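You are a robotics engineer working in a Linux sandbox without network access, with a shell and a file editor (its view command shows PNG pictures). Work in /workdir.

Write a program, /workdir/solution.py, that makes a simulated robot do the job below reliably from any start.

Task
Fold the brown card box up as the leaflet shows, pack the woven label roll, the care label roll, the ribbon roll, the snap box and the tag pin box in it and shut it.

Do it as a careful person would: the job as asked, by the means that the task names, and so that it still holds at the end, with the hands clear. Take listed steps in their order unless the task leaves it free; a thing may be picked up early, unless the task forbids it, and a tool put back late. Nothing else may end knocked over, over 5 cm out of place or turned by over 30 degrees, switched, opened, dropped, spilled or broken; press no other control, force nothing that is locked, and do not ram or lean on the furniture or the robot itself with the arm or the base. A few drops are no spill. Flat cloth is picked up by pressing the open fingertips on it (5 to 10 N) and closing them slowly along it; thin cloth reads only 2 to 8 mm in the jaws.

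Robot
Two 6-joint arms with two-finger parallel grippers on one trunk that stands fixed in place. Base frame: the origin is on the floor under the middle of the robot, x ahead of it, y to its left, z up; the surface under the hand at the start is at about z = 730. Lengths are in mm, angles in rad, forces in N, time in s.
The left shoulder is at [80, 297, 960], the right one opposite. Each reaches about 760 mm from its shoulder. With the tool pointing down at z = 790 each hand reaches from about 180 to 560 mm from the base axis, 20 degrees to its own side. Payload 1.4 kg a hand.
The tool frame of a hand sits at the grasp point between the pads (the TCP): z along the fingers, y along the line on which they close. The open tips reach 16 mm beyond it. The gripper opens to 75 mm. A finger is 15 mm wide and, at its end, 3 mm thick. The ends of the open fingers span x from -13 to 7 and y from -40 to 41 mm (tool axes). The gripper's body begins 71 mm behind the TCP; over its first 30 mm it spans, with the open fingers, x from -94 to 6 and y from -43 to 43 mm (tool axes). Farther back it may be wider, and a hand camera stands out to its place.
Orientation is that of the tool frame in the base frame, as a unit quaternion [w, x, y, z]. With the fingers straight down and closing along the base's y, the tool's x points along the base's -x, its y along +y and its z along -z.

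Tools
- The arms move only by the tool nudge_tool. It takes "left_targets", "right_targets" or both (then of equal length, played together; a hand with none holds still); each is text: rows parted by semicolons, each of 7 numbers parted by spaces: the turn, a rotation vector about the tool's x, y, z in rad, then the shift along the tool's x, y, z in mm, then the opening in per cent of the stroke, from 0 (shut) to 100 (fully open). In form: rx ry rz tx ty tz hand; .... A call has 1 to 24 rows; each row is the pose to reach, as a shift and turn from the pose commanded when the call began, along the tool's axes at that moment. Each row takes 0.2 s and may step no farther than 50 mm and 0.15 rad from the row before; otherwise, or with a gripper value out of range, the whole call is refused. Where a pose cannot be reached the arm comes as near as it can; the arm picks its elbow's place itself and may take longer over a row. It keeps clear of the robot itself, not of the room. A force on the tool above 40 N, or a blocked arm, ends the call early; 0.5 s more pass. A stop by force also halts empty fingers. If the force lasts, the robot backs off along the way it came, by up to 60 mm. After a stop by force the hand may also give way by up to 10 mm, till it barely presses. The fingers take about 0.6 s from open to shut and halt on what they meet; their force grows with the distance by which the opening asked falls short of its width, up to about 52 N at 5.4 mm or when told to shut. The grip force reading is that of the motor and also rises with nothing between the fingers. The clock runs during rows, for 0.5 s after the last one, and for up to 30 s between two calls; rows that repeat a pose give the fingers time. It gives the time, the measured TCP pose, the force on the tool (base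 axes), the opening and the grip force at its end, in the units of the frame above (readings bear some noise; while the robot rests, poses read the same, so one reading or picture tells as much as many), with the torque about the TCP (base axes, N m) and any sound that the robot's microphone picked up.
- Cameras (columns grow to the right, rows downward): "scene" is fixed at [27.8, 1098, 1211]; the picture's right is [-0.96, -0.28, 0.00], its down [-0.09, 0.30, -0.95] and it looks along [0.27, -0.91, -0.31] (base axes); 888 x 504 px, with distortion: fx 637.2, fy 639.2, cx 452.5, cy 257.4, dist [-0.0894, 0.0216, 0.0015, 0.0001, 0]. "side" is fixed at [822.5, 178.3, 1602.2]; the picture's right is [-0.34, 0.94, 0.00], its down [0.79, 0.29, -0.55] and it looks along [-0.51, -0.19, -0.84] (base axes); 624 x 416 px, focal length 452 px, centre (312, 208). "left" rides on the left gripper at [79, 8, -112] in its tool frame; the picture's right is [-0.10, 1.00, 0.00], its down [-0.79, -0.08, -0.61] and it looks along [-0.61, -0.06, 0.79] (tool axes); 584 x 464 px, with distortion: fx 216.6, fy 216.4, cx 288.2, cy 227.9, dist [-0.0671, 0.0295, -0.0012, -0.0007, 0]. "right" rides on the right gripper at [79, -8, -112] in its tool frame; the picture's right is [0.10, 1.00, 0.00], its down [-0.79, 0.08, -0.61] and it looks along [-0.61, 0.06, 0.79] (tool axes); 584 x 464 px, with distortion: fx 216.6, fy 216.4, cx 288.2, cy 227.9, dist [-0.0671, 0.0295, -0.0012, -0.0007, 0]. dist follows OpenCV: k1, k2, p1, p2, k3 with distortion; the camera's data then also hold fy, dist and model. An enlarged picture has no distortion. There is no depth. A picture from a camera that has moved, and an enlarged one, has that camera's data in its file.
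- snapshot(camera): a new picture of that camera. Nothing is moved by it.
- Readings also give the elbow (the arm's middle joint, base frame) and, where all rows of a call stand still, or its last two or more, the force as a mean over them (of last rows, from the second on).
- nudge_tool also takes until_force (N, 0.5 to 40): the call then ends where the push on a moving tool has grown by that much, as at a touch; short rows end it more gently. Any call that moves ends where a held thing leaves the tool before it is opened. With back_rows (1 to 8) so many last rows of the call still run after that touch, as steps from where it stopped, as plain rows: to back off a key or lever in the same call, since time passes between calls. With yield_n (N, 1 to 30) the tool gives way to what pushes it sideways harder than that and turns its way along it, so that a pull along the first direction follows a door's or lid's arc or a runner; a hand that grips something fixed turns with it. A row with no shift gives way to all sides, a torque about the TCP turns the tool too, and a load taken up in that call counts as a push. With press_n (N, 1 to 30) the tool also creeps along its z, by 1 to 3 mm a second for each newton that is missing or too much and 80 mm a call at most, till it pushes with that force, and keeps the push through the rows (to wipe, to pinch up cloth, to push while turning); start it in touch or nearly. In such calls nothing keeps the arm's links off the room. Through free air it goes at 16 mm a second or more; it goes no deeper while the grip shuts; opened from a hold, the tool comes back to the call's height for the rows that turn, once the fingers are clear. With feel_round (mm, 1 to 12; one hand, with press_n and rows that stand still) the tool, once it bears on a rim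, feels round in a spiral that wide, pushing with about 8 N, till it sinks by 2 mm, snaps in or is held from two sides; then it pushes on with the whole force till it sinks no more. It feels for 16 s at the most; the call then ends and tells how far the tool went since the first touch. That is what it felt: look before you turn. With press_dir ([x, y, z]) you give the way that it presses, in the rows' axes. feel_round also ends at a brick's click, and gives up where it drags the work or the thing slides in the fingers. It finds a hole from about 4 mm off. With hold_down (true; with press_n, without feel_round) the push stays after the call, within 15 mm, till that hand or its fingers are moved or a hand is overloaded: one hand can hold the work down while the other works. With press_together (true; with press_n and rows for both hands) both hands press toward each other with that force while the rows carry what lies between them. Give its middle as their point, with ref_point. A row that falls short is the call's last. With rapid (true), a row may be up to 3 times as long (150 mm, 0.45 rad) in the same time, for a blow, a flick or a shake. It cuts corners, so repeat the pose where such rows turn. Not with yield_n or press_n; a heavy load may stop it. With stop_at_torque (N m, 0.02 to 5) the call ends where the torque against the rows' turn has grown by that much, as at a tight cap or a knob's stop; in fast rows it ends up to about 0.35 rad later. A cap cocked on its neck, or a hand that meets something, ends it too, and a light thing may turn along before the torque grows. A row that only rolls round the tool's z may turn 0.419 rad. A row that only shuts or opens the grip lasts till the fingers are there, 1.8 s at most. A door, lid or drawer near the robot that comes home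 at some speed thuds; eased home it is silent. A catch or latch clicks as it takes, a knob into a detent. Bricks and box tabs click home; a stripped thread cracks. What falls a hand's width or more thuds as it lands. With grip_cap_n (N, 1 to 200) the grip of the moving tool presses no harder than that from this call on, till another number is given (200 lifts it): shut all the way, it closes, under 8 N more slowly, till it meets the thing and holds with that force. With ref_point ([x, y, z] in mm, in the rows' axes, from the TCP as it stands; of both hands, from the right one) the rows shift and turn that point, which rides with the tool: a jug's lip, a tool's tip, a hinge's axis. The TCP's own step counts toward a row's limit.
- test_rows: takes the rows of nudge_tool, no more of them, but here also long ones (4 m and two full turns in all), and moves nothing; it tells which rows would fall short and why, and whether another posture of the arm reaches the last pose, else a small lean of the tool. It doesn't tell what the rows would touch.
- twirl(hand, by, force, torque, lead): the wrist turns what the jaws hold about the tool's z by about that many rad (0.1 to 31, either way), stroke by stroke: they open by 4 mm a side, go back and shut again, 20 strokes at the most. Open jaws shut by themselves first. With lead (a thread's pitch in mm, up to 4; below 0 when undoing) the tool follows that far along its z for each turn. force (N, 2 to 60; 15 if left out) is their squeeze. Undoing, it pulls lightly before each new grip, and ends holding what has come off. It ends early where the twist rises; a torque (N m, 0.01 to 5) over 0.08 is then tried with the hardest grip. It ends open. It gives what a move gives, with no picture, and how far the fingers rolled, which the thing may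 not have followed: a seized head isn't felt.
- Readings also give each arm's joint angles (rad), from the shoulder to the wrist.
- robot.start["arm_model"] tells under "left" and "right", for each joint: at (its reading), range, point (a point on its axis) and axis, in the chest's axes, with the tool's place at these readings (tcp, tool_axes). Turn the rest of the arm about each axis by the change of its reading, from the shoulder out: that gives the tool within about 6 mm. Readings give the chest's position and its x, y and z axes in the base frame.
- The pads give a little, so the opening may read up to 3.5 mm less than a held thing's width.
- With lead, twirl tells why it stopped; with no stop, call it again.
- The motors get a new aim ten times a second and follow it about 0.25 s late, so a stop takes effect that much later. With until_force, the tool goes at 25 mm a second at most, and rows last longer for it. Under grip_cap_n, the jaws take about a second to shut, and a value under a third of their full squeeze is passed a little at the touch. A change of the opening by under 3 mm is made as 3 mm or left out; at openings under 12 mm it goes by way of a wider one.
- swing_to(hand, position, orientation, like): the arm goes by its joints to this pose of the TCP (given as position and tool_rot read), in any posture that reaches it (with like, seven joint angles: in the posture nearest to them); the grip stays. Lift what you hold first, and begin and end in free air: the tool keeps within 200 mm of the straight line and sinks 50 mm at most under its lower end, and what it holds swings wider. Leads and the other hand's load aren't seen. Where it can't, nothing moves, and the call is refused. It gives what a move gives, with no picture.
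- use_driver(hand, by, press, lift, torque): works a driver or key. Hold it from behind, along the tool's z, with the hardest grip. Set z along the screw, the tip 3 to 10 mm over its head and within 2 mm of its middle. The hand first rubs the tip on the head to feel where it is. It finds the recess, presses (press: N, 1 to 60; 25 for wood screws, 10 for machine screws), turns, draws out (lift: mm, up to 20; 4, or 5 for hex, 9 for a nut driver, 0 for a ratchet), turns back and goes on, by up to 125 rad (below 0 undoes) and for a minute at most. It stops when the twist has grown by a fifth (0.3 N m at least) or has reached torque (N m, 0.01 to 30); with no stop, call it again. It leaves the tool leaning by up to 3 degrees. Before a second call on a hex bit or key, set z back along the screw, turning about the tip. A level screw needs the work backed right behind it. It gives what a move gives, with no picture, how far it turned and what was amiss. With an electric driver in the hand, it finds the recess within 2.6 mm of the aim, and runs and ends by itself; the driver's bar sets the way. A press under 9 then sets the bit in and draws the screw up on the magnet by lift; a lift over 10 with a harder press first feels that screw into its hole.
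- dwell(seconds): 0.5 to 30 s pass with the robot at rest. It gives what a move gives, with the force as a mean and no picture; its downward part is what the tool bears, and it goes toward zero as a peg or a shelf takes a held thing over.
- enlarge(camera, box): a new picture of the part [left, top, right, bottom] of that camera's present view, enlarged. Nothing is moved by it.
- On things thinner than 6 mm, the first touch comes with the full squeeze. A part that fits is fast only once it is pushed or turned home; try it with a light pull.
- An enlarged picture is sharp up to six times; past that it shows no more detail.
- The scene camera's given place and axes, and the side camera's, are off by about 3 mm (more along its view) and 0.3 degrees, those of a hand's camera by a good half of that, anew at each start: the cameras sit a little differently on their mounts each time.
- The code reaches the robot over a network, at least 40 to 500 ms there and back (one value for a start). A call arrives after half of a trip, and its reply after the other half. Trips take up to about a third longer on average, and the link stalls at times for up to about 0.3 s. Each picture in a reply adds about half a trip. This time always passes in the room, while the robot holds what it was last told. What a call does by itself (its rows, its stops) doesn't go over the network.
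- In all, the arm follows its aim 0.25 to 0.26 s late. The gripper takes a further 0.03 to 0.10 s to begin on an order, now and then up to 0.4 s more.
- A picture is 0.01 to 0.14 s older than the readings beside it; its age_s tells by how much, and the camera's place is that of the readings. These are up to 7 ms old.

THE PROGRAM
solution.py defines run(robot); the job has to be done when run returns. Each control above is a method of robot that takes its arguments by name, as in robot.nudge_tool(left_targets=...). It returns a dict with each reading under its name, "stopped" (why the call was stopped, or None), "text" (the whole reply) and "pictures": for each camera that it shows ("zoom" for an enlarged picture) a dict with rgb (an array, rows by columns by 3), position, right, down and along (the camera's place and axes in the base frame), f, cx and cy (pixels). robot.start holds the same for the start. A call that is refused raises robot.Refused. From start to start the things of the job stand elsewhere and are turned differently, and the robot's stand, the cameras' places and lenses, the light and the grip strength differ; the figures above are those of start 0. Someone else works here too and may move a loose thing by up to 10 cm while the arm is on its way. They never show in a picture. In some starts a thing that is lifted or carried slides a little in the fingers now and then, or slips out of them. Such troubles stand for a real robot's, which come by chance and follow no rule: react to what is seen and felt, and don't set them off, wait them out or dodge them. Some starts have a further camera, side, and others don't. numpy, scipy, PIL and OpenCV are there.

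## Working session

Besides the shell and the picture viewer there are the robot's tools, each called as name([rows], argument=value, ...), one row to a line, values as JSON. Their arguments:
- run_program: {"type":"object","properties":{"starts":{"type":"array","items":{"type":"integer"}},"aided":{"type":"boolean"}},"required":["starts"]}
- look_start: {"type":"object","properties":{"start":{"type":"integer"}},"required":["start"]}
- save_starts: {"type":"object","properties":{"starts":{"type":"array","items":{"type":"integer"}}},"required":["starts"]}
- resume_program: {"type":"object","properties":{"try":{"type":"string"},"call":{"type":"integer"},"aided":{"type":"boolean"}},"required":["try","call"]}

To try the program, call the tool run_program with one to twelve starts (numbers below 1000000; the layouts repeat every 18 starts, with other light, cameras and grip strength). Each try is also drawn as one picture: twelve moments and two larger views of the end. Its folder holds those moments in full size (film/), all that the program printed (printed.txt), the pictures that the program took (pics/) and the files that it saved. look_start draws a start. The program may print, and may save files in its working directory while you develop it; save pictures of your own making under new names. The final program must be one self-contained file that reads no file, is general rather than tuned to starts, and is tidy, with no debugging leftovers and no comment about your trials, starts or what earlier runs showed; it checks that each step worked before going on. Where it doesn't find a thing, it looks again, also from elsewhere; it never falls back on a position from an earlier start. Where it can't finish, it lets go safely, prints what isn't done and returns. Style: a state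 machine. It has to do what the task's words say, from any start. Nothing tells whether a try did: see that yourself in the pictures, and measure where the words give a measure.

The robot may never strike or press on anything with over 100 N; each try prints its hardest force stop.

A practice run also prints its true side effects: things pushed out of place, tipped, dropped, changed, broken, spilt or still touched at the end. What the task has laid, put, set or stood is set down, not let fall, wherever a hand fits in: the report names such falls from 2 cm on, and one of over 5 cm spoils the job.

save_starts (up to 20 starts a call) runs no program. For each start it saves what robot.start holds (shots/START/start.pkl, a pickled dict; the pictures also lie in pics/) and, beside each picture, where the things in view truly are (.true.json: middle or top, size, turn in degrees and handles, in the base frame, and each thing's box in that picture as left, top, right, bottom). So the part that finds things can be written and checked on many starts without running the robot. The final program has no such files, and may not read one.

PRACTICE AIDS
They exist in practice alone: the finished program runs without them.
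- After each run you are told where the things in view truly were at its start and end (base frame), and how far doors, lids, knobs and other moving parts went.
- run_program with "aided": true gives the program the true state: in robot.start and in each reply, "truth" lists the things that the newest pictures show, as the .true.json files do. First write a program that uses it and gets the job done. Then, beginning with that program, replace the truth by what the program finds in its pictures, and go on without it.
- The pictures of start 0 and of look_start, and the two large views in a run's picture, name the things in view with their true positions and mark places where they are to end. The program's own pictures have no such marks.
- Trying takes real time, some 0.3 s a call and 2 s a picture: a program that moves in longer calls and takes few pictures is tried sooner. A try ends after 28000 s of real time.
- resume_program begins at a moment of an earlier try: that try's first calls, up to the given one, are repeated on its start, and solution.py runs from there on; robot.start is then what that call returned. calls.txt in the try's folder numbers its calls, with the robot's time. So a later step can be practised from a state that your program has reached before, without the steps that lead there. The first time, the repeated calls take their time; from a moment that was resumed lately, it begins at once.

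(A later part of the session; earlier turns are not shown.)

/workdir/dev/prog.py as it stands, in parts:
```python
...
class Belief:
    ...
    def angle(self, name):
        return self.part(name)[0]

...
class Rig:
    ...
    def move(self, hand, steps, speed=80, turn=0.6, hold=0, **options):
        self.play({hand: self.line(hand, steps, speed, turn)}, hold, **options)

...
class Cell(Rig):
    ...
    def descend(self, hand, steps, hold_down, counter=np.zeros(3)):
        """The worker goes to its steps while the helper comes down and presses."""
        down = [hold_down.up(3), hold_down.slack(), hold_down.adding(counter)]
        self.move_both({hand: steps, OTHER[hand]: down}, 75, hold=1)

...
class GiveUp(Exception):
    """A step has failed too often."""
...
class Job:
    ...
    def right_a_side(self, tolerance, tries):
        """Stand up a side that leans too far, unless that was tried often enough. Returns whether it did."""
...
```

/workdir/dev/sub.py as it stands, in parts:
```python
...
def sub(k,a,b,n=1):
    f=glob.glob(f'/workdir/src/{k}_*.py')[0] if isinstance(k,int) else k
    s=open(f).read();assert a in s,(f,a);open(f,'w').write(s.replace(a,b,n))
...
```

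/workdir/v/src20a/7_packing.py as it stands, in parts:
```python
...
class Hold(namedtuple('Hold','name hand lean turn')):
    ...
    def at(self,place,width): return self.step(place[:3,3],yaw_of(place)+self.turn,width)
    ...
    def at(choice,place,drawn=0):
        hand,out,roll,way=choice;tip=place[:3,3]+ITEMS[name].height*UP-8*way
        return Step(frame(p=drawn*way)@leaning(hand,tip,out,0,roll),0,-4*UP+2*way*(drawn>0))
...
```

View /workdir/runs/156_start120/m.png

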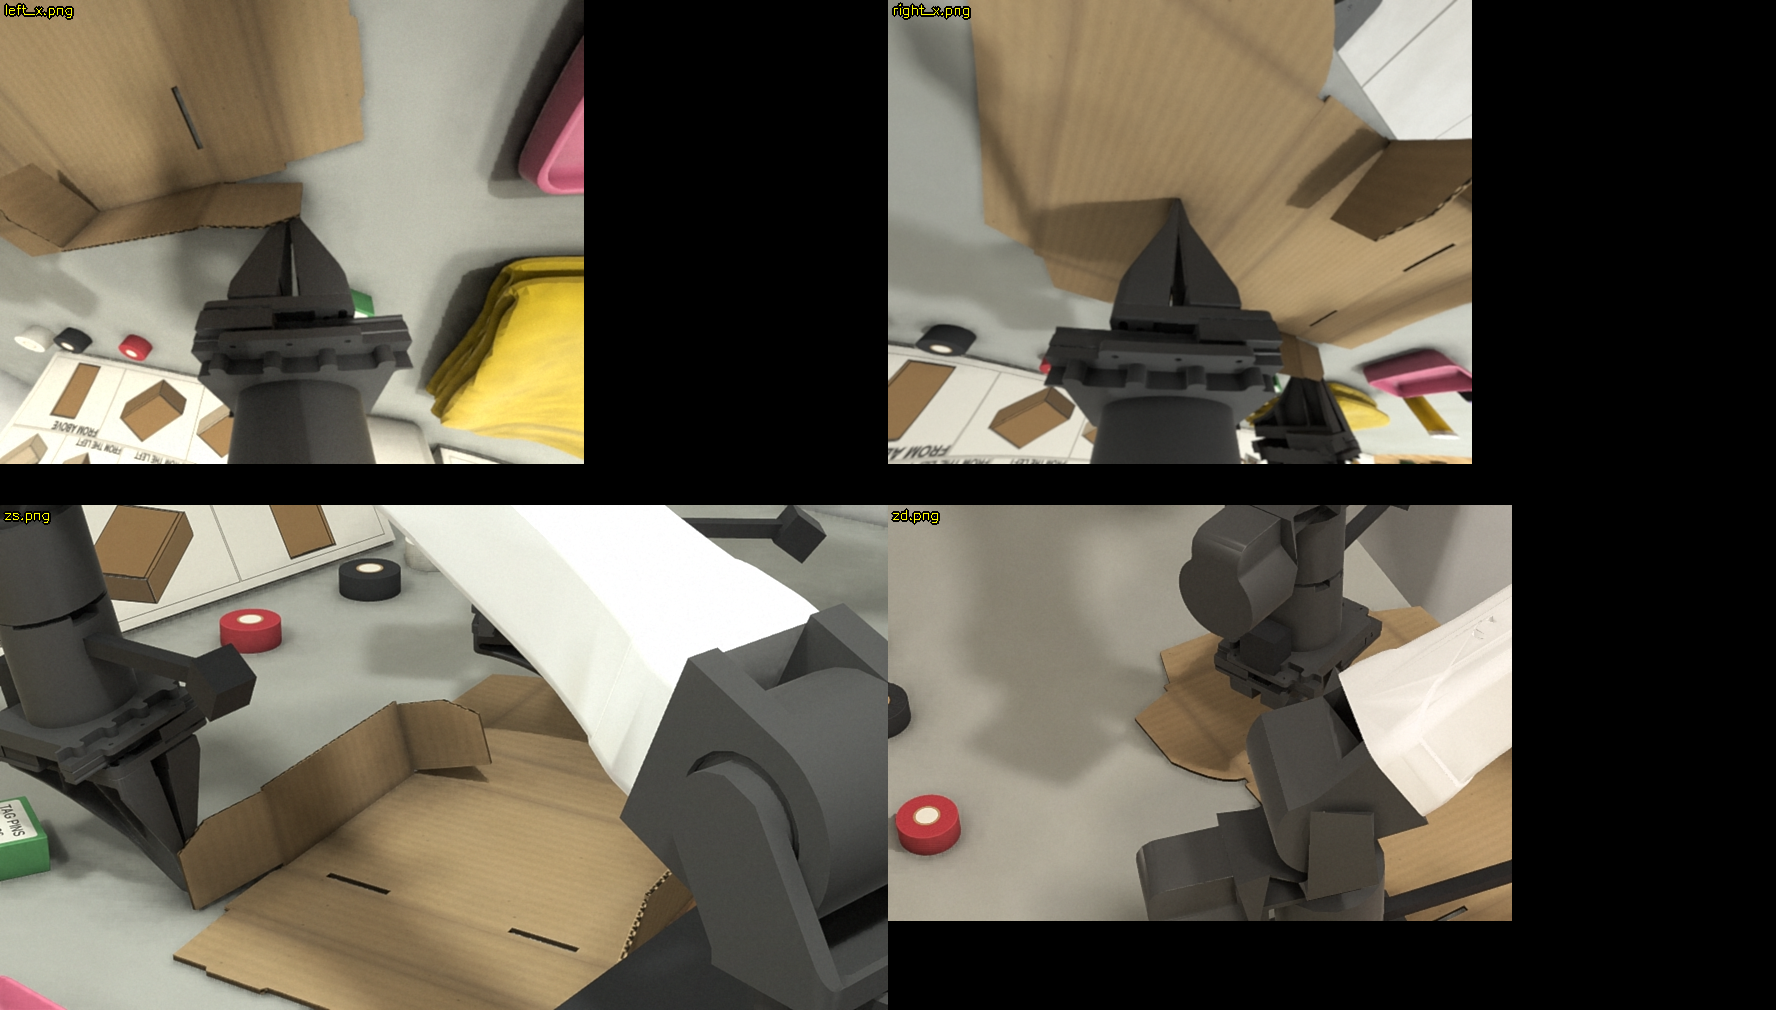

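```bash
cd /workdir; ./e.sh dev calls=1500 <<'EOF'
sub(6,"    cell.descend(hand,[at(choice,first,gap=9)],hold_down)\n    stages=[[at(choice,angle,2) for angle in angles] for angles in(np.linspace(first,100,14),","    cell.descend(hand,[at(choice,first,gap=9)],hold_down);cell.move(hand,[at(choice,first+5,1)],15)\n    stages=[[at(choice,angle,2) for angle in angles] for angles in(np.linspace(first+5,100,14),")
sub(8,"        if belief.angle('front')<=80 and self.right_a_side(10,3): return self.front\n","        if belief.angle('front')<=80:\n            if self.right_a_side(10,3): return self.front\n            if min(map(belief.angle,SIDES))<60: raise GiveUp('a side of the box does not stay up')\n")
EOF
. dev/T.sh; for r in runs/152_*; do M $r 400 | grep -o "zmax[0-9]*" | tr '\n' ' ' | sed 's/zmax//g'; echo; done; cat src/7_packing.py
```

```text
3625 lines; long: []
34 130 130 61 32 62 61 
34 59 35 35 
35 35 35 35 130 90 130 62 62 
61 130 130 62 61 
35 34 35 130 130 62 34 62 62 
35 177 59 130 33 62 34 62 
35 32 130 130 61 33 62 34 62 
34 62 61 130 62 33 62 
130 32 90 90 90 62 62 62 62 128 32 62 62 
34 34 34 34 130 130 89 61 62 129 
35 130 127 32 62 34 62 34 62 
35 130 130 32 62 33 62 33 62 
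"§ Moving the items"
SURE=0.8
PLAY=11
AMPLE=14
CLEAR=38
DRAW=40
CARRY_HEIGHTS=(35,62,90,130,180)
GRASP_LEANS=(-15,0,8,16,24,31,37,42,47)
class Hold(namedtuple('Hold','name hand lean turn')):
    """How a hand holds an item: the fingers lean by so many degrees, in a plane turned from the item's x."""
    def span(self): return ITEMS[self.name].size[int(abs(np.cos(self.turn))>0.7)]
    def bearing(self,point):
        x,y,_=from_shoulder(self.hand,point);return np.arctan2(y,x)
    def roll(self,place): return wrap(yaw_of(place)+self.turn-self.bearing(place[:3,3]))
    def step(self,point,yaw,width):
        """The jaws round the item when the middle of its underside is at point."""
        c,s=cos_sin(self.lean);ahead=rot_z(yaw)[:,0];along=s*ahead-c*UP
        tip=point+4*s*ahead+(7+3*abs(s))*UP
        return Step(tool(tip,along,-ahead),width)
    def at(self,place,width): return self.step(place[:3,3],yaw_of(place)+self.turn,width)
def hold_slack(cell,hold,place,obstacles):
    """The slack with which a hand can pick an item up at a place, or set it down there."""
    if abs(hold.roll(place))>1.9: return -99
    step=hold.at(place,hold.span()+PLAY);slack=cell.rate(hold.hand,[step.up(height) for height in(0,30,60,85)],obstacles)[0]
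    return min(slack,2*finger_gap(step,obstacles)-4,AMPLE)
def hold_value(cell,hold,place,slack):
    awkward=abs(hold.lean)/8+abs(hold.roll(place))
    return slack+2*min(slack-3,0)-awkward-cell.variety*cell.random.random()
def spot_items(cell,picture,names,middle,half):
    """Look for items round a point, on the table and in the box. Returns the sure finds as (score, place)."""
    camera=cell.belief.camera(picture);finds={}
    for name in names:
        score,place=find_item(name,picture,camera,middle,half,TABLE)
        if score>=SURE and cell.is_over_floor(place):
            score,place=find_item(name,picture,camera,place[:3,3],(15,15),TABLE+2*HALF_CARD)
        if score>=SURE: finds[name]=(score,place)
    return finds
def search(cell,names):
    """Look over the table from one place after another until the items are found. Returns those missing."""
    best={};names=list(names)
    for name in names: cell.forget(name)
    for x,sideways,lean in((490,125,0.45),(480,340,0.45),(400,125,0),(380,340,0),(520,220,0.7)):
        height=max(TABLE+165,cell.obstacles()[:,2].max(initial=0)+50)
        x,sideways=[x,sideways]+cell.variety*cell.random.uniform(-3,3,2)
        goals={hand:cell.viewpoint(hand,[x,-MIRROR[hand]*sideways,height],lean) for hand in HANDS}
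        for picture in cell.pictures_from(goals):
            eye=cell.belief.camera(picture)[:3,3]
            for name,(score,place) in spot_items(cell,picture,names,eye+[110+160*lean,0,0],(230,260)).items():
                value=min(score,1.3)-np.linalg.norm(place[:3,3]-eye)/500
                if value>best.get(name,(-np.inf,))[0]: best[name]=(value,place)
        if len(best)==len(names) and(sideways>300 or min(value for value,_ in best.values())>0.5): break
    for name,(_,place) in best.items(): cell.note(name,place)
    return[name for name in names if name not in best]
def slot_places(cell,hold):
    """The free slots with the ways to lie in them, as (place, cost). The awkward near slot goes first."""
    item=ITEMS[hold.name];taken=[local[:2,3] for name,local in cell.packed.items() if name!=hold.name]
    room=cdist(item.slots,taken+[(0,999)]).min(1);box=cell.belief.box()
    slots=[slot for slot,gap in zip(item.slots,room) if gap>=min(47,room.max())]
    turns=np.radians(np.arange(0,360,15 if item.is_round else 180))
    return[(box@frame(rot_z(turn),[*slot,HALF_CARD]),slot[0]*box[0,0]/12) for slot,turn in product(slots,turns)]
def spare_places(cell,name,origin,zone,later):
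    """Free places on the table outside a zone, as (place, cost); best if handy among later obstacles."""
    x,y=np.meshgrid(np.arange(cell.far_bound-42,max(300,cell.near_edge+60),-12),np.arange(cell.right_bound+65,cell.left_bound-50,12))
    spots=np.c_[x.ravel(),y.ravel()];others=[place[:2,3] for place in cell.items.values()]
    room=np.minimum(cdist(spots,zone).min(1)-CLEAR-4,cdist(spots,others+[(0,0)]).min(1)-70)
    reach=np.hypot(spots[:,0]-60,np.abs(spots[:,1])-300)
    costs=np.maximum(0,20-room)/4+np.maximum(0,reach-540)/8+np.linalg.norm(spots-origin,axis=1)/80;chosen=[]
    for i in np.argsort(costs):
        if room[i]>0 and reach[i]<660 and all(np.linalg.norm(spots[i]-spots[j])>45 for j in chosen): chosen.append(i)
    is_round=ITEMS[name].is_round;places=[]
    holds=[Hold(name,hand,lean,np.radians(turn)) for hand,lean,turn in product(HANDS,(0,16,24),range(0,360,30) if is_round else(90,270))]
    for i in chosen[:22]:
        for yaw in range(0,360,30):
            place=frame(rot_z(np.radians(yaw)),[*spots[i],TABLE])
            if yaw==0 or not is_round: ease=max(hold_slack(cell,hold,place,later) for hold in holds)
            places.append((place,costs[i]+np.clip(8-ease,0,14)))
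    return places
def best_place(cell,hold,spare):
    """The best place for a held item, in a slot or else among some spare places, as (slack, value, place)."""
    obstacles=cell.obstacles(skip=[hold.name]);best=(-99,-np.inf,None)
    for place,cost in sorted(slot_places(cell,hold) if spare is None else spare,key=lambda entry:entry[1]):
        if AMPLE-cost<best[1]: break
        slack=hold_slack(cell,hold,place,obstacles);value=hold_value(cell,hold,place,slack)-cost
        if slack>-15 and value>best[1]: best=(slack,value,place)
    return best
def plan_hold(cell,name,spare=None):
    """The best hold for taking an item to a slot, or to a spare place. Returns it with its slack."""
    place=cell.places()[name];obstacles=cell.obstacles(skip=[name]);best=(-np.inf,None,-99);picks={}
    for hand,lean,turn in product(HANDS,GRASP_LEANS,np.arange(0,360,15 if ITEMS[name].is_round else 90)):
        hold=Hold(name,hand,lean,np.radians(turn));slack=hold_slack(cell,hold,place,obstacles)
        value=hold_value(cell,hold,place,slack);kind=(hand,lean,hold.span())
        if slack>-15 and value>picks.get(kind,(-np.inf,))[0]: picks[kind]=(value,hold,slack)
    for value,hold,slack in picks.values():
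        slack_there,value_there,_=best_place(cell,hold,spare)
        if value+value_there>best[0]: best=(value+value_there,hold,min(slack,slack_there))
    return best[1:]
def is_held(cell,hold): return -7<cell.opening(hold.hand)-hold.span()<4
def sight_item(cell,name,hand,step_at):
    """Hover above the step at an item, and find the item from close by. Returns its place."""
    planned=place=cell.places()[name];cell.travel({hand:step_at(place).up(85),OTHER[hand]:None})
    for height in(85,50):
        cell.move(hand,[step_at(place).up(height)],hold=1);picture=cell.snapshot(hand)
        finds=spot_items(cell,picture,[name],place[:3,3],(30,30)) or spot_items(cell,picture,[name],place[:3,3],(130,130))
        if not finds and height==50: break
        if not finds: cell.forget(name);raise Moved(f'the {name} is not where it was')
        place=finds[name][1];turned=wrap(2*(yaw_of(place)-yaw_of(planned)))/2*(not ITEMS[name].is_round)
        place=frame(rot_z(yaw_of(planned)+turned),place[:3,3]);cell.note(name,place)
        if apart(place,planned)[0]>16 or abs(turned)>0.2: raise Moved(f'the {name} has moved')
    return place
def draw_nearer(cell,name):
    """Set a fingertip on an item that lies too far off to be gripped, and draw it towards the arm."""
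    place=cell.items[name];obstacles=cell.obstacles(skip=[name]);options=[]
    def at(choice,place,drawn=0):
        hand,out,roll,way=choice;tip=place[:3,3]+ITEMS[name].height*UP-8*way
        return Step(frame(p=drawn*way)@leaning(hand,tip,out,0,roll),0,-4*UP+2*way*(drawn>0))
    def key_steps(choice): return[at(choice,place),at(choice,place).up(85),at(choice,place,DRAW)]
    def cost_of(choice):
        hand,out,_,way=choice;track=place[:3,3]+np.outer(np.linspace(0,DRAW,5),way)
        room=cdist(track[:,:2],obstacles[:,:2]).min()-ITEMS[name].size[0]/2
        return 4*out+25*(way@unit(from_shoulder(hand,place[:3,3]))+1)+2*max(0,15-room)
    for hand in HANDS:
        ways=[rot_z(swerve)@unit(-from_shoulder(hand,place[:3,3])) for swerve in(-0.8,-0.4,0,0.4,0.8)]
        choices=product([hand],(0.6,0.9,1.2,1.5,1.9),(-1.6,-1.1,1.1,1.6),ways)
        options+=cell.options(choices,key_steps,cost_of,obstacles,[hand])
    choice=cell.best(sorted(options,key=lambda option:-option.value)).choice;hand=choice[0]
    place=sight_item(cell,name,hand,lambda place:at(choice,place))
    shifted=cell.creep(hand,at(choice,place).up(12))@place;press=at(choice,shifted)
    cell.move(hand,[press.slack(),press._replace(force=press.force/2),press],30,hold=3);before=cell.pose(hand)
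    cell.move(hand,[at(choice,shifted,drawn) for drawn in(5,DRAW)],50,hold=3)
    cell.note(name,frame(p=(cell.pose(hand)[:3,3]-before[:3,3])*[1,1,0])@place);cell.let_go(hand)
def pick_up(cell,hold):
    """Look at an item from close by, take it, and check that it is in the jaws."""
    name,hand=hold.name,hold.hand;place=cell.places()[name];obstacles=cell.obstacles(skip=[name])
    width=next((w for w in(OPEN,hold.span()+20) if finger_gap(hold.at(place,w),obstacles)>6),hold.span()+PLAY)
    place=sight_item(cell,name,hand,lambda place:hold.at(place,width))
    step=hold.at(place,width);step=step._replace(pose=cell.creep(hand,step.up(26))@step.pose)
    cell.move(hand,[step],50,hold=1)
    if cell.pose(hand)[2,3]>hold.at(place,width).pose[2,3]+8: raise Trouble(f'the fingers did not get round the {name}')
    cell.move(hand,[step._replace(width=0)],hold=6,grip_cap_n=14)
    if not is_held(cell,hold): raise Trouble(f'the {name} was missed')
    cell.hold=hold;cell.forget(name)
    return place
def carry_way(cell,hold,start,end):
    """Steps from one place to above another, each as low as a wide berth round all things allows."""
    obstacles=cell.obstacles();tall=obstacles[obstacles[:,2]>TABLE+55];detours=[[]];m=MIRROR[hold.hand]
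    if len(tall):
        passes=sorted((tall[:,1].min()-25,tall[:,1].max()+35),key=lambda y:abs(y-start[1,3]))
        detours+=[[(tall[:,0].max()+berth,y) for y in ys] for ys in(passes,passes[1:]) for berth in(66,90)]
    def at(point,roll,lean,height):
        return hold._replace(lean=lean).step(np.r_[point,TABLE+height],hold.bearing(point)+roll,hold.span())
    def value_of(step):
        slack,balls,_=cell.rate(hold.hand,[step])
        if balls is None: return slack
        berth=(cdist(balls[0,BULK],obstacles).min(1)-RADII[BULK]).min()
        return min(0,slack-6,berth-24,finger_gap(step,obstacles)-15)-(step.pose[2,3]-TABLE)/20
    def lowest(point,roll,lean):
        least=obstacles[np.linalg.norm(obstacles[:,:2]-point,axis=1)<ITEMS[hold.name].size[0]/2+26,2].max(initial=0)-TABLE+12+abs(lean-hold.lean)/4
        heights=[height for height in CARRY_HEIGHTS if height>=least] or[least]
        return max(heights,key=lambda height:value_of(at(point,roll,lean,height)))
    best=(-np.inf,None)
    for(more_roll,lean),detour in product(((0,hold.lean),(0,28),(0.45*m,28),(0.9*m,28)),detours):
        corners=np.array([start[:2,3],*detour,end[:2,3]])
        legs=[np.linspace(a,b,int(np.linalg.norm(b-a)/22)+2)[1:] for a,b in zip(corners,corners[1:])]
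        points=np.vstack([corners[:1],*legs]);midway=np.minimum(1,2.2*np.sin(np.linspace(0,np.pi,len(points))))
        rolls=np.linspace(hold.roll(start),hold.roll(end),len(points))+midway*more_roll
        stations=list(zip(points,rolls,hold.lean+midway*(lean-hold.lean)))
        index=np.arange(len(stations))
        heights=([lowest(*station) for station in stations]-25*np.abs(index[:,None]-index)).max(1)
        steps=[at(*station,height) for station,height in zip(stations,heights)]
        values=[value_of(step) for step in steps];value=min(values)+sum(values)/16
        if value>best[0]: best=(value,steps)
        if min(values)>-4.8: break
    return[step._replace(width=0) for step in best[1]]
def set_down(cell,start,spare):
    """Carry the held item to a slot, or to a spare place, and let go once it stands."""
    hold=cell.hold;hand=hold.hand;place=best_place(cell,hold,spare)[2]
    if place is None: raise Trouble(f'there is no place for the {hold.name}')
    way=carry_way(cell,hold,start,place)
    cell.move(hand,way[:1],60,carrying=True);cell.move(hand,way[1:],130,0.7,carrying=True)
    if spare is None:
        before=cell.belief.box();cell.look(hand);place=cell.belief.box()@inverse(before)@place
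    if not is_held(cell,hold): raise Trouble(f'the {hold.name} has slipped out')
    step=hold.at(place,0);above=62 if spare is None else 25
    step=step._replace(pose=cell.creep(hand,step.up(above),carrying=True)@step.pose)
    cell.move(hand,[step.up(10)],60,carrying=True)
    cell.move(hand,[step.adding(-1.5*UP)],30,hold=1,carrying=True)
    if cell.pose(hand)[2,3]>hold.at(place,0).pose[2,3]+13: raise Trouble(f'the {hold.name} met something on its way down')
    opened=step._replace(width=hold.span()+PLAY);cell.hold=None;cell.note(hold.name,place)
    cell.move(hand,[step]+[opened]*4+[opened.up(25),opened.up(80)],60)
def fits(name,local):
    """Whether an item at this place in the box's frame leaves room for the lid's wings and flap."""
    x,y,_=apply(local,item_outline(name)).T
    return np.abs(x).max()<89 and y.min()>-54 and y.max()<65
```

run_program(starts=[124,125,126,127,128,129,130,131,132,133,134,135], aided=true)

```text
start 124: the program ran to its end; ended at 1287 s after 737 calls; force stops 0; side effects: none; picture: runs/157_start124/film.png
truly, at the start (base frame, mm): brown card box middle [380.0, -93.0, 731.0], turned -159.0 degrees; woven label roll middle [539.0, -385.0, 739.0], turned 155.0 degrees; brown card box inside top [381.0, -94.0, 733.0], turned -159.0 degrees; care label roll middle [660.0, -175.0, 740.0], turned -3.0 degrees; ribbon roll middle [645.0, -274.0, 738.0], turned 28.0 degrees; snap box middle [578.0, -12.0, 740.0], turned 2.0 degrees; tag pin box middle [659.0, 33.0, 740.0], turned -177.0 degrees; thread reel middle [415.0, 420.0, 757.0], turned 90.0 degrees; spare label bundle middle [335.0, 422.0, 742.0], turned -84.0 degrees; small square tray middle [370.0, 310.0, 741.0], turned -90.0 degrees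; folded yellow t-shirt middle [575.0, 350.0, 761.0], turned -89.0 degrees; folded yellow t-shirt middle [585.0, 354.0, 740.0], turned -91.0 degrees; brown card box right lid wing middle [343.0, -296.0, 731.0], turned to 0.0 degrees (shut 90.0, open 0.0); brown card box right back ear middle [301.0, -218.0, 731.0], turned to 0.0 degrees (shut 90.0, open 0.0); brown card box lid flap middle [472.0, -328.0, 731.0], turned to 0.0 degrees (shut 90.0, open 0.0); brown card box lid middle [443.0, -254.0, 731.0], turned to -0.0 degrees (shut 90.0, open 0.0)
truly, at the end (base frame, mm): brown card box middle [380.0, 22.0, 731.0], turned -177.0 degrees; woven label roll middle [326.0, -9.0, 742.0], turned 173.0 degrees; brown card box inside top [380.0, 20.0, 733.0], turned -177.0 degrees; care label roll middle [382.0, -4.0, 743.0], turned 16.0 degrees; ribbon roll middle [438.0, -5.0, 741.0], turned 1.0 degrees; snap box middle [337.0, 48.0, 743.0], turned 3.0 degrees; tag pin box middle [416.0, 50.0, 743.0], turned 3.0 degrees; small square tray middle [370.0, 310.0, 741.0], turned -90.0 degrees; spare label bundle middle [335.0, 422.0, 742.0], turned -84.0 degrees; thread reel middle [415.0, 420.0, 757.0], turned 90.0 degrees; brown card box wall top middle [377.0, 85.0, 777.0], turned to 89.4 degrees (shut 90.0, open 0.0); brown card box right front ear middle [309.0, 82.0, 754.0], turned to 89.6 degrees (shut 90.0, open 0.0); brown card box front wall middle [377.0, 89.0, 754.0], turned to 89.4 degrees (shut 90.0, open 0.0); brown card box inner wall middle [377.0, 82.0, 754.0], turned to 90.0 degrees (shut 90.0, open 0.0); brown card box lid flap middle [377.0, 77.0, 752.0], turned to 83.6 degrees (shut 90.0, open 0.0); folded yellow t-shirt middle [575.0, 350.0, 761.0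], turned -89.0 degrees
truly, parts that move: brown card box right lid wing turns from 90 (shut) to 0 (open) degrees: 0 at the start, 0 to 172 on the way, 89.8 at the end; brown card box right back ear turns from 90 (shut) to 0 (open) degrees: 0 at the start, -25 to 161.3 on the way, 89.4 at the end; brown card box lid flap turns from 90 (shut) to 0 (open) degrees: 0 at the start, 0 to 109.2 on the way, 83.6 at the end; brown card box lid turns from 90 (shut) to 0 (open) degrees: -0 at the start, -1.7 to 95.6 on the way, 95.6 at the end; brown card box back wall turns from 90 (shut) to 0 (open) degrees: -0 at the start, -0.8 to 90.6 on the way, 87.4 at the end; brown card box left front ear turns from 90 (shut) to 0 (open) degrees: -0 at the start, -31.1 to 153.7 on the way, 89.6 at the end; brown card box wall top turns from 90 (shut) to 0 (open) degrees: -0 at the start, -0.2 to 98.9 on the way, 89.4 at the end; brown card box front wall turns from 90 (shut) to 0 (open) degrees: -0 at the start, -0.1 to 90.9 on the way, 89.4 at the end

start 125: the program ran to its end; ended at 1241 s after 633 calls; force stops 0; side effects: none; picture: runs/157_start125/film.png
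truly, at the start (base frame, mm): brown card box middle [355.0, 145.0, 731.0], turned 142.0 degrees; woven label roll middle [613.0, -75.0, 739.0], turned -128.0 degrees; brown card box inside top [354.0, 143.0, 733.0], turned 142.0 degrees; care label roll middle [530.0, -44.0, 740.0], turned -51.0 degrees; ribbon roll middle [609.0, 67.0, 738.0], turned 117.0 degrees; snap box middle [645.0, 278.0, 740.0], turned -101.0 degrees; tag pin box middle [503.0, 312.0, 740.0], turned -7.0 degrees; brown card box right side middle [261.0, 218.0, 731.0], turned to 0.0 degrees (shut 90.0, open 0.0); brown card box right back ear middle [207.0, 148.0, 731.0], turned to 0.0 degrees (shut 90.0, open 0.0); brown card box right front ear middle [317.0, 290.0, 731.0], turned to -0.0 degrees (shut 90.0, open 0.0); brown card box back wall middle [300.0, 74.0, 731.0], turned to -0.0 degrees (shut 90.0, open 0.0); brown card box front wall middle [410.0, 215.0, 731.0], turned to -0.0 degrees (shut 90.0, open 0.0); brown card box wall top middle [426.0, 235.0, 731.0], turned to -0.0 degrees (shut 90.0, open 0.0); brown card box right lid wing middle [161.0, 72.0, 731.0], turned to 0.0 degrees (shut 90.0, open 0.0); brown card box inner wall middle [441.0, 255.0, 731.0], turned to -0.0 degrees (shut 90.0, open 0.0); brown card box lid middle [249.0, 8.0, 731.0], turned to -0.0 degrees (shut 90.0, open 0.0)
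truly, at the end (base frame, mm): brown card box middle [387.0, 30.0, 731.0], turned -177.0 degrees; woven label roll middle [384.0, 3.0, 742.0], turned -138.0 degrees; brown card box inside top [387.0, 28.0, 733.0], turned -177.0 degrees; care label roll middle [441.0, 11.0, 743.0], turned -124.0 degrees; ribbon roll middle [333.0, 3.0, 741.0], turned 2.0 degrees; snap box middle [344.0, 58.0, 743.0], turned -176.0 degrees; tag pin box middle [419.0, 61.0, 743.0], turned 5.0 degrees; small square tray middle [320.0, 460.0, 741.0], turned -90.0 degrees; brown card box wall top middle [383.0, 94.0, 777.0], turned to 88.3 degrees (shut 90.0, open 0.0); brown card box right front ear middle [315.0, 90.0, 754.0], turned to 89.6 degrees (shut 90.0, open 0.0); thread reel middle [365.0, 570.0, 757.0], turned 90.0 degrees; brown card box front wall middle [383.0, 97.0, 754.0], turned to 89.3 degrees (shut 90.0, open 0.0); spare label bundle middle [285.0, 572.0, 742.0], turned -84.0 degrees; brown card box inner wall middle [383.0, 90.0, 755.0], turned to 90.8 degrees (shut 90.0, open 0.0); brown card box lid flap middle [384.0, 85.0, 753.0], turned to 84.4 degrees (shut 90.0, open 0.0); brown card box left front ear middle [451.0, 97.0, 754.0], turned to 89.6 degrees (shut 90.0, open 0.0)
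truly, parts that move: brown card box right side turns from 90 (shut) to 0 (open) degrees: 0 at the start, 0 to 149 on the way, 89.2 at the end; brown card box right back ear turns from 90 (shut) to 0 (open) degrees: 0 at the start, -27.2 to 168.5 on the way, 89.8 at the end; brown card box right front ear turns from 90 (shut) to 0 (open) degrees: -0 at the start, -27 to 172 on the way, 89.6 at the end; brown card box back wall turns from 90 (shut) to 0 (open) degrees: -0 at the start, -1.8 to 90.6 on the way, 87.4 at the end; brown card box front wall turns from 90 (shut) to 0 (open) degrees: -0 at the start, -0.1 to 92.2 on the way, 89.3 at the end; brown card box wall top turns from 90 (shut) to 0 (open) degrees: -0 at the start, -0.2 to 98.5 on the way, 88.3 at the end; brown card box right lid wing turns from 90 (shut) to 0 (open) degrees: 0 at the start, 0 to 172 on the way, 89.4 at the end; brown card box inner wall turns from 90 (shut) to 0 (open) degrees: -0 at the start, -1 to 110.9 on the way, 90.8 at the end

start 126: the program ran to its end; ended at 1299 s after 777 calls; force stops 1, the hardest at 40 N; side effects: none; picture: runs/157_start126/film.png
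truly, at the start (base frame, mm): brown card box middle [298.0, 76.0, 731.0], turned 165.0 degrees; woven label roll middle [548.0, 106.0, 739.0], turned 156.0 degrees; brown card box inside top [297.0, 74.0, 733.0], turned 165.0 degrees; care label roll middle [503.0, 11.0, 740.0], turned -30.0 degrees; ribbon roll middle [464.0, 189.0, 738.0], turned -179.0 degrees; snap box middle [585.0, -54.0, 740.0], turned 93.0 degrees; tag pin box middle [476.0, 308.0, 740.0], turned 46.0 degrees; brown card box inner wall middle [333.0, 212.0, 731.0], turned to 0.0 degrees (shut 90.0, open 0.0); brown card box wall top middle [326.0, 187.0, 731.0], turned to -0.0 degrees (shut 90.0, open 0.0); brown card box front wall middle [320.0, 162.0, 731.0], turned to -0.0 degrees (shut 90.0, open 0.0); brown card box right front ear middle [205.0, 195.0, 731.0], turned to -0.0 degrees (shut 90.0, open 0.0); brown card box left front ear middle [436.0, 135.0, 731.0], turned to -0.0 degrees (shut 90.0, open 0.0); brown card box right side middle [182.0, 106.0, 731.0], turned to 0.0 degrees (shut 90.0, open 0.0); small square tray middle [270.0, 460.0, 741.0], turned -90.0 degrees; brown card box lid flap middle [234.0, -169.0, 731.0], turned to 0.0 degrees (shut 90.0, open 0.0); brown card box left side middle [413.0, 46.0, 731.0], turned to 0.0 degrees (shut 90.0, open 0.0)
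truly, at the end (base frame, mm): brown card box middle [375.0, 28.0, 731.0], turned -176.0 degrees; woven label roll middle [318.0, 2.0, 742.0], turned 114.0 degrees; brown card box inside top [375.0, 27.0, 733.0], turned -176.0 degrees; care label roll middle [374.0, 1.0, 743.0], turned -41.0 degrees; ribbon roll middle [430.0, 9.0, 741.0], turned 156.0 degrees; snap box middle [333.0, 53.0, 743.0], turned -177.0 degrees; tag pin box middle [409.0, 57.0, 743.0], turned 4.0 degrees; small square tray middle [270.0, 460.0, 741.0], turned -90.0 degrees; brown card box wall top middle [370.0, 92.0, 777.0], turned to 86.7 degrees (shut 90.0, open 0.0); thread reel middle [315.0, 570.0, 757.0], turned 90.0 degrees; brown card box right front ear middle [303.0, 87.0, 754.0], turned to 89.6 degrees (shut 90.0, open 0.0); folded yellow t-shirt middle [475.0, 501.0, 761.0], turned -89.0 degrees; brown card box front wall middle [370.0, 95.0, 754.0], turned to 89.4 degrees (shut 90.0, open 0.0); brown card box inner wall middle [371.0, 88.0, 755.0], turned to 92.5 degrees (shut 90.0, open 0.0); spare label bundle middle [235.0, 572.0, 742.0], turned -84.0 degrees; brown card box lid flap middle [371.0, 84.0, 752.0], turned to 84.2 degrees (shut 90.0, open 0.0)
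truly, parts that move: brown card box inner wall turns from 90 (shut) to 0 (open) degrees: 0 at the start, -1.4 to 112.3 on the way, 92.5 at the end; brown card box wall top turns from 90 (shut) to 0 (open) degrees: -0 at the start, -0.1 to 99.1 on the way, 86.7 at the end; brown card box front wall turns from 90 (shut) to 0 (open) degrees: -0 at the start, -0.2 to 91 on the way, 89.4 at the end; brown card box right front ear turns from 90 (shut) to 0 (open) degrees: -0 at the start, -78.8 to 172 on the way, 89.6 at the end; brown card box left front ear turns from 90 (shut) to 0 (open) degrees: -0 at the start, -28.3 to 157.8 on the way, 89.6 at the end; brown card box right side turns from 90 (shut) to 0 (open) degrees: 0 at the start, 0 to 161.4 on the way, 89.1 at the end; brown card box lid flap turns from 90 (shut) to 0 (open) degrees: 0 at the start, 0 to 113.9 on the way, 84.2 at the end; brown card box left side turns from 90 (shut) to 0 (open) degrees: 0 at the start, 0 to 149.6 on the way, 89.1 at the end

start 127: the program ran to its end; ended at 1323 s after 734 calls; force stops 0; side effects: none; picture: runs/157_start127/film.png
truly, at the start (base frame, mm): brown card box middle [360.0, 204.0, 731.0], turned 172.0 degrees; woven label roll middle [483.0, -118.0, 739.0], turned -84.0 degrees; brown card box inside top [359.0, 202.0, 733.0], turned 172.0 degrees; care label roll middle [565.0, -11.0, 740.0], turned 88.0 degrees; ribbon roll middle [514.0, 71.0, 738.0], turned -3.0 degrees; snap box middle [567.0, 251.0, 740.0], turned -143.0 degrees; tag pin box middle [640.0, 373.0, 740.0], turned 1.0 degrees; brown card box front wall middle [373.0, 292.0, 731.0], turned to -0.0 degrees (shut 90.0, open 0.0); brown card box wall top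 middle [377.0, 318.0, 731.0], turned to -0.0 degrees (shut 90.0, open 0.0); brown card box lid flap middle [323.0, -46.0, 731.0], turned to 0.0 degrees (shut 90.0, open 0.0); brown card box right lid wing middle [226.0, 46.0, 731.0], turned to 0.0 degrees (shut 90.0, open 0.0); brown card box inner wall middle [380.0, 343.0, 731.0], turned to 0.0 degrees (shut 90.0, open 0.0); brown card box lid middle [334.0, 32.0, 731.0], turned to -0.0 degrees (shut 90.0, open 0.0); brown card box right front ear middle [255.0, 312.0, 731.0], turned to -0.0 degrees (shut 90.0, open 0.0); brown card box right side middle [242.0, 221.0, 731.0], turned to 0.0 degrees (shut 90.0, open 0.0); brown card box left front ear middle [491.0, 277.0, 731.0], turned to -0.0 degrees (shut 90.0, open 0.0)
truly, at the end (base frame, mm): brown card box middle [385.0, 22.0, 731.0], turned -176.0 degrees; woven label roll middle [330.0, -9.0, 742.0], turned -66.0 degrees; brown card box inside top [385.0, 20.0, 733.0], turned -176.0 degrees; care label roll middle [383.0, -11.0, 743.0], turned 78.0 degrees; ribbon roll middle [441.0, 4.0, 741.0], turned -151.0 degrees; snap box middle [341.0, 45.0, 743.0], turned -177.0 degrees; tag pin box middle [417.0, 52.0, 743.0], turned 4.0 degrees; small square tray middle [320.0, 510.0, 741.0], turned -90.0 degrees; brown card box wall top middle [380.0, 85.0, 777.0], turned to 88.3 degrees (shut 90.0, open 0.0); brown card box right front ear middle [313.0, 80.0, 754.0], turned to 89.6 degrees (shut 90.0, open 0.0); brown card box front wall middle [380.0, 89.0, 754.0], turned to 89.4 degrees (shut 90.0, open 0.0); brown card box inner wall middle [381.0, 81.0, 755.0], turned to 91.0 degrees (shut 90.0, open 0.0); brown card box lid flap middle [381.0, 77.0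, 752.0], turned to 83.8 degrees (shut 90.0, open 0.0); brown card box right back ear middle [318.0, -46.0, 754.0], turned to 89.4 degrees (shut 90.0, open 0.0); brown card box left front ear middle [448.0, 90.0, 754.0], turned to 89.6 degrees (shut 90.0, open 0.0); thread reel middle [365.0, 620.0, 757.0], turned 90.0 degrees
truly, parts that move: brown card box front wall turns from 90 (shut) to 0 (open) degrees: -0 at the start, -0.1 to 91.9 on the way, 89.4 at the end; brown card box wall top turns from 90 (shut) to 0 (open) degrees: -0 at the start, -0.5 to 98.7 on the way, 88.3 at the end; brown card box lid flap turns from 90 (shut) to 0 (open) degrees: 0 at the start, 0 to 108.7 on the way, 83.8 at the end; brown card box right lid wing turns from 90 (shut) to 0 (open) degrees: 0 at the start, 0 to 172 on the way, 89.5 at the end; brown card box inner wall turns from 90 (shut) to 0 (open) degrees: 0 at the start, -0.5 to 107.2 on the way, 91 at the end; brown card box lid turns from 90 (shut) to 0 (open) degrees: -0 at the start, -2.1 to 95.6 on the way, 95.6 at the end; brown card box right front ear turns from 90 (shut) to 0 (open) degrees: -0 at the start, -25.9 to 164.9 on the way, 89.6 at the end; brown card box right side turns from 90 (shut) to 0 (open) degrees: 0 at the start, 0 to 148.6 on the way, 89.8 at the end

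start 128: the program ran to its end; ended at 1375 s after 735 calls; force stops 0; side effects: none; picture: runs/157_start128/film.png
truly, at the start (base frame, mm): brown card box middle [383.0, 56.0, 731.0], turned 179.0 degrees; woven label roll middle [649.0, -163.0, 739.0], turned -44.0 degrees; brown card box inside top [383.0, 54.0, 733.0], turned 179.0 degrees; care label roll middle [672.0, -25.0, 740.0], turned 43.0 degrees; ribbon roll middle [595.0, 93.0, 738.0], turned 7.0 degrees; snap box middle [587.0, 339.0, 740.0], turned -136.0 degrees; tag pin box middle [645.0, 163.0, 740.0], turned 81.0 degrees; brown card box right lid wing middle [270.0, -117.0, 731.0], turned to 0.0 degrees (shut 90.0, open 0.0); brown card box lid middle [379.0, -117.0, 731.0], turned to -0.0 degrees (shut 90.0, open 0.0); brown card box right front ear middle [266.0, 151.0, 731.0], turned to -0.0 degrees (shut 90.0, open 0.0); brown card box right back ear middle [262.0, -30.0, 731.0], turned to 0.0 degrees (shut 90.0, open 0.0); brown card box front wall middle [385.0, 145.0, 731.0], turned to -0.0 degrees (shut 90.0, open 0.0); brown card box lid flap middle [377.0, -197.0, 731.0], turned to 0.0 degrees (shut 90.0, open 0.0); brown card box wall top middle [386.0, 171.0, 731.0], turned to -0.0 degrees (shut 90.0, open 0.0); brown card box back wall middle [381.0, -33.0, 731.0], turned to -0.0 degrees (shut 90.0, open 0.0); brown card box inner wall middle [386.0, 197.0, 731.0], turned to 0.0 degrees (shut 90.0, open 0.0)
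truly, at the end (base frame, mm): brown card box middle [382.0, 24.0, 731.0], turned -176.0 degrees; woven label roll middle [384.0, -2.0, 742.0], turned -25.0 degrees; brown card box inside top [382.0, 23.0, 733.0], turned -176.0 degrees; care label roll middle [439.0, 2.0, 743.0], turned -13.0 degrees; ribbon roll middle [329.0, -3.0, 741.0], turned -125.0 degrees; snap box middle [341.0, 50.0, 743.0], turned -177.0 degrees; tag pin box middle [418.0, 58.0, 743.0], turned 3.0 degrees; small square tray middle [370.0, 460.0, 741.0], turned -90.0 degrees; brown card box wall top middle [378.0, 88.0, 777.0], turned to 89.7 degrees (shut 90.0, open 0.0); brown card box right front ear middle [310.0, 83.0, 754.0], turned to 89.6 degrees (shut 90.0, open 0.0); brown card box front wall middle [378.0, 91.0, 754.0], turned to 89.3 degrees (shut 90.0, open 0.0); spare label bundle middle [335.0, 572.0, 742.0], turned -84.0 degrees; brown card box inner wall middle [378.0, 84.0, 754.0], turned to 89.4 degrees (shut 90.0, open 0.0); thread reel middle [415.0, 570.0, 757.0], turned 90.0 degrees; brown card box lid flap middle [379.0, 79.0, 752.0], turned to 84.0 degrees (shut 90.0, open 0.0); brown card box left front ear middle [446.0, 92.0, 754.0], turned to 89.6 degrees (shut 90.0, open 0.0)
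truly, parts that move: brown card box right lid wing turns from 90 (shut) to 0 (open) degrees: 0 at the start, 0 to 172 on the way, 89.1 at the end; brown card box lid turns from 90 (shut) to 0 (open) degrees: -0 at the start, -3.1 to 95.6 on the way, 95.6 at the end; brown card box right front ear turns from 90 (shut) to 0 (open) degrees: -0 at the start, -26.6 to 167.1 on the way, 89.6 at the end; brown card box right back ear turns from 90 (shut) to 0 (open) degrees: 0 at the start, -26.8 to 169.5 on the way, 89.4 at the end; brown card box front wall turns from 90 (shut) to 0 (open) degrees: -0 at the start, -0.2 to 91.1 on the way, 89.3 at the end; brown card box lid flap turns from 90 (shut) to 0 (open) degrees: 0 at the start, 0 to 116.2 on the way, 84 at the end; brown card box wall top turns from 90 (shut) to 0 (open) degrees: -0 at the start, -0.2 to 98.8 on the way, 89.7 at the end; brown card box back wall turns from 90 (shut) to 0 (open) degrees: -0 at the start, -1.4 to 90.7 on the way, 87.4 at the end

start 129: the program ran to its end; ended at 1442 s after 717 calls; force stops 0; side effects: none; picture: runs/157_start129/film.png
truly, at the start (base frame, mm): brown card box middle [426.0, -85.0, 731.0], turned 166.0 degrees; woven label roll middle [621.0, -258.0, 739.0], turned 13.0 degrees; brown card box inside top [426.0, -86.0, 733.0], turned 166.0 degrees; care label roll middle [639.0, -140.0, 740.0], turned 100.0 degrees; ribbon roll middle [678.0, 53.0, 738.0], turned -177.0 degrees; snap box middle [488.0, 138.0, 740.0], turned -102.0 degrees; tag pin box middle [638.0, -40.0, 740.0], turned -68.0 degrees; brown card box right lid wing middle [278.0, -229.0, 731.0], turned to 0.0 degrees (shut 90.0, open 0.0); brown card box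 lid middle [384.0, -253.0, 731.0], turned to -0.0 degrees (shut 90.0, open 0.0); brown card box back wall middle [405.0, -171.0, 731.0], turned to -0.0 degrees (shut 90.0, open 0.0); brown card box right back ear middle [289.0, -142.0, 731.0], turned to 0.0 degrees (shut 90.0, open 0.0); brown card box lid flap middle [365.0, -330.0, 731.0], turned to 0.0 degrees (shut 90.0, open 0.0); spare label bundle middle [335.0, 472.0, 742.0], turned -84.0 degrees; brown card box right side middle [311.0, -56.0, 731.0], turned to 0.0 degrees (shut 90.0, open 0.0); thread reel middle [415.0, 470.0, 757.0], turned 90.0 degrees; brown card box left lid wing middle [489.0, -282.0, 731.0], turned to 0.0 degrees (shut 90.0, open 0.0)
truly, at the end (base frame, mm): brown card box middle [382.0, 27.0, 731.0], turned -177.0 degrees; woven label roll middle [383.0, -2.0, 742.0], turned 47.0 degrees; brown card box inside top [382.0, 25.0, 733.0], turned -177.0 degrees; care label roll middle [441.0, -4.0, 743.0], turned 58.0 degrees; ribbon roll middle [325.0, -3.0, 741.0], turned 67.0 degrees; snap box middle [340.0, 52.0, 743.0], turned -176.0 degrees; tag pin box middle [418.0, 54.0, 743.0], turned -177.0 degrees; small square tray middle [370.0, 360.0, 741.0], turned -90.0 degrees; spare label bundle middle [335.0, 472.0, 742.0], turned -84.0 degrees; thread reel middle [415.0, 470.0, 757.0], turned 90.0 degrees; brown card box wall top middle [379.0, 90.0, 777.0], turned to 86.0 degrees (shut 90.0, open 0.0); brown card box right front ear middle [311.0, 86.0, 754.0], turned to 89.6 degrees (shut 90.0, open 0.0); brown card box front wall middle [378.0, 93.0, 754.0], turned to 89.4 degrees (shut 90.0, open 0.0); brown card box inner wall middle [379.0, 86.0, 755.0], turned to 93.2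 degrees (shut 90.0, open 0.0); brown card box lid flap middle [379.0, 82.0, 752.0], turned to 83.8 degrees (shut 90.0, open 0.0); brown card box left front ear middle [446.0, 94.0, 754.0], turned to 89.6 degrees (shut 90.0, open 0.0)
truly, parts that move: brown card box right lid wing turns from 90 (shut) to 0 (open) degrees: 0 at the start, 0 to 172 on the way, 89.4 at the end; brown card box lid turns from 90 (shut) to 0 (open) degrees: -0 at the start, -5.1 to 95.6 on the way, 95.6 at the end; brown card box back wall turns from 90 (shut) to 0 (open) degrees: -0 at the start, -1.5 to 90.7 on the way, 87.4 at the end; brown card box right back ear turns from 90 (shut) to 0 (open) degrees: 0 at the start, -78.8 to 172 on the way, 89.4 at the end; brown card box lid flap turns from 90 (shut) to 0 (open) degrees: 0 at the start, 0 to 118.1 on the way, 83.8 at the end; brown card box right side turns from 90 (shut) to 0 (open) degrees: 0 at the start, 0 to 161.2 on the way, 89.4 at the end; brown card box left lid wing turns from 90 (shut) to 0 (open) degrees: 0 at the start, 0 to 172 on the way, 97.4 at the end; brown card box wall top turns from 90 (shut) to 0 (open) degrees: -0 at the start, -0.7 to 98.8 on the way, 86 at the end

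start 130: the program ran to its end; ended at 1324 s after 723 calls; force stops 0; side effects: none; picture: runs/157_start130/film.png
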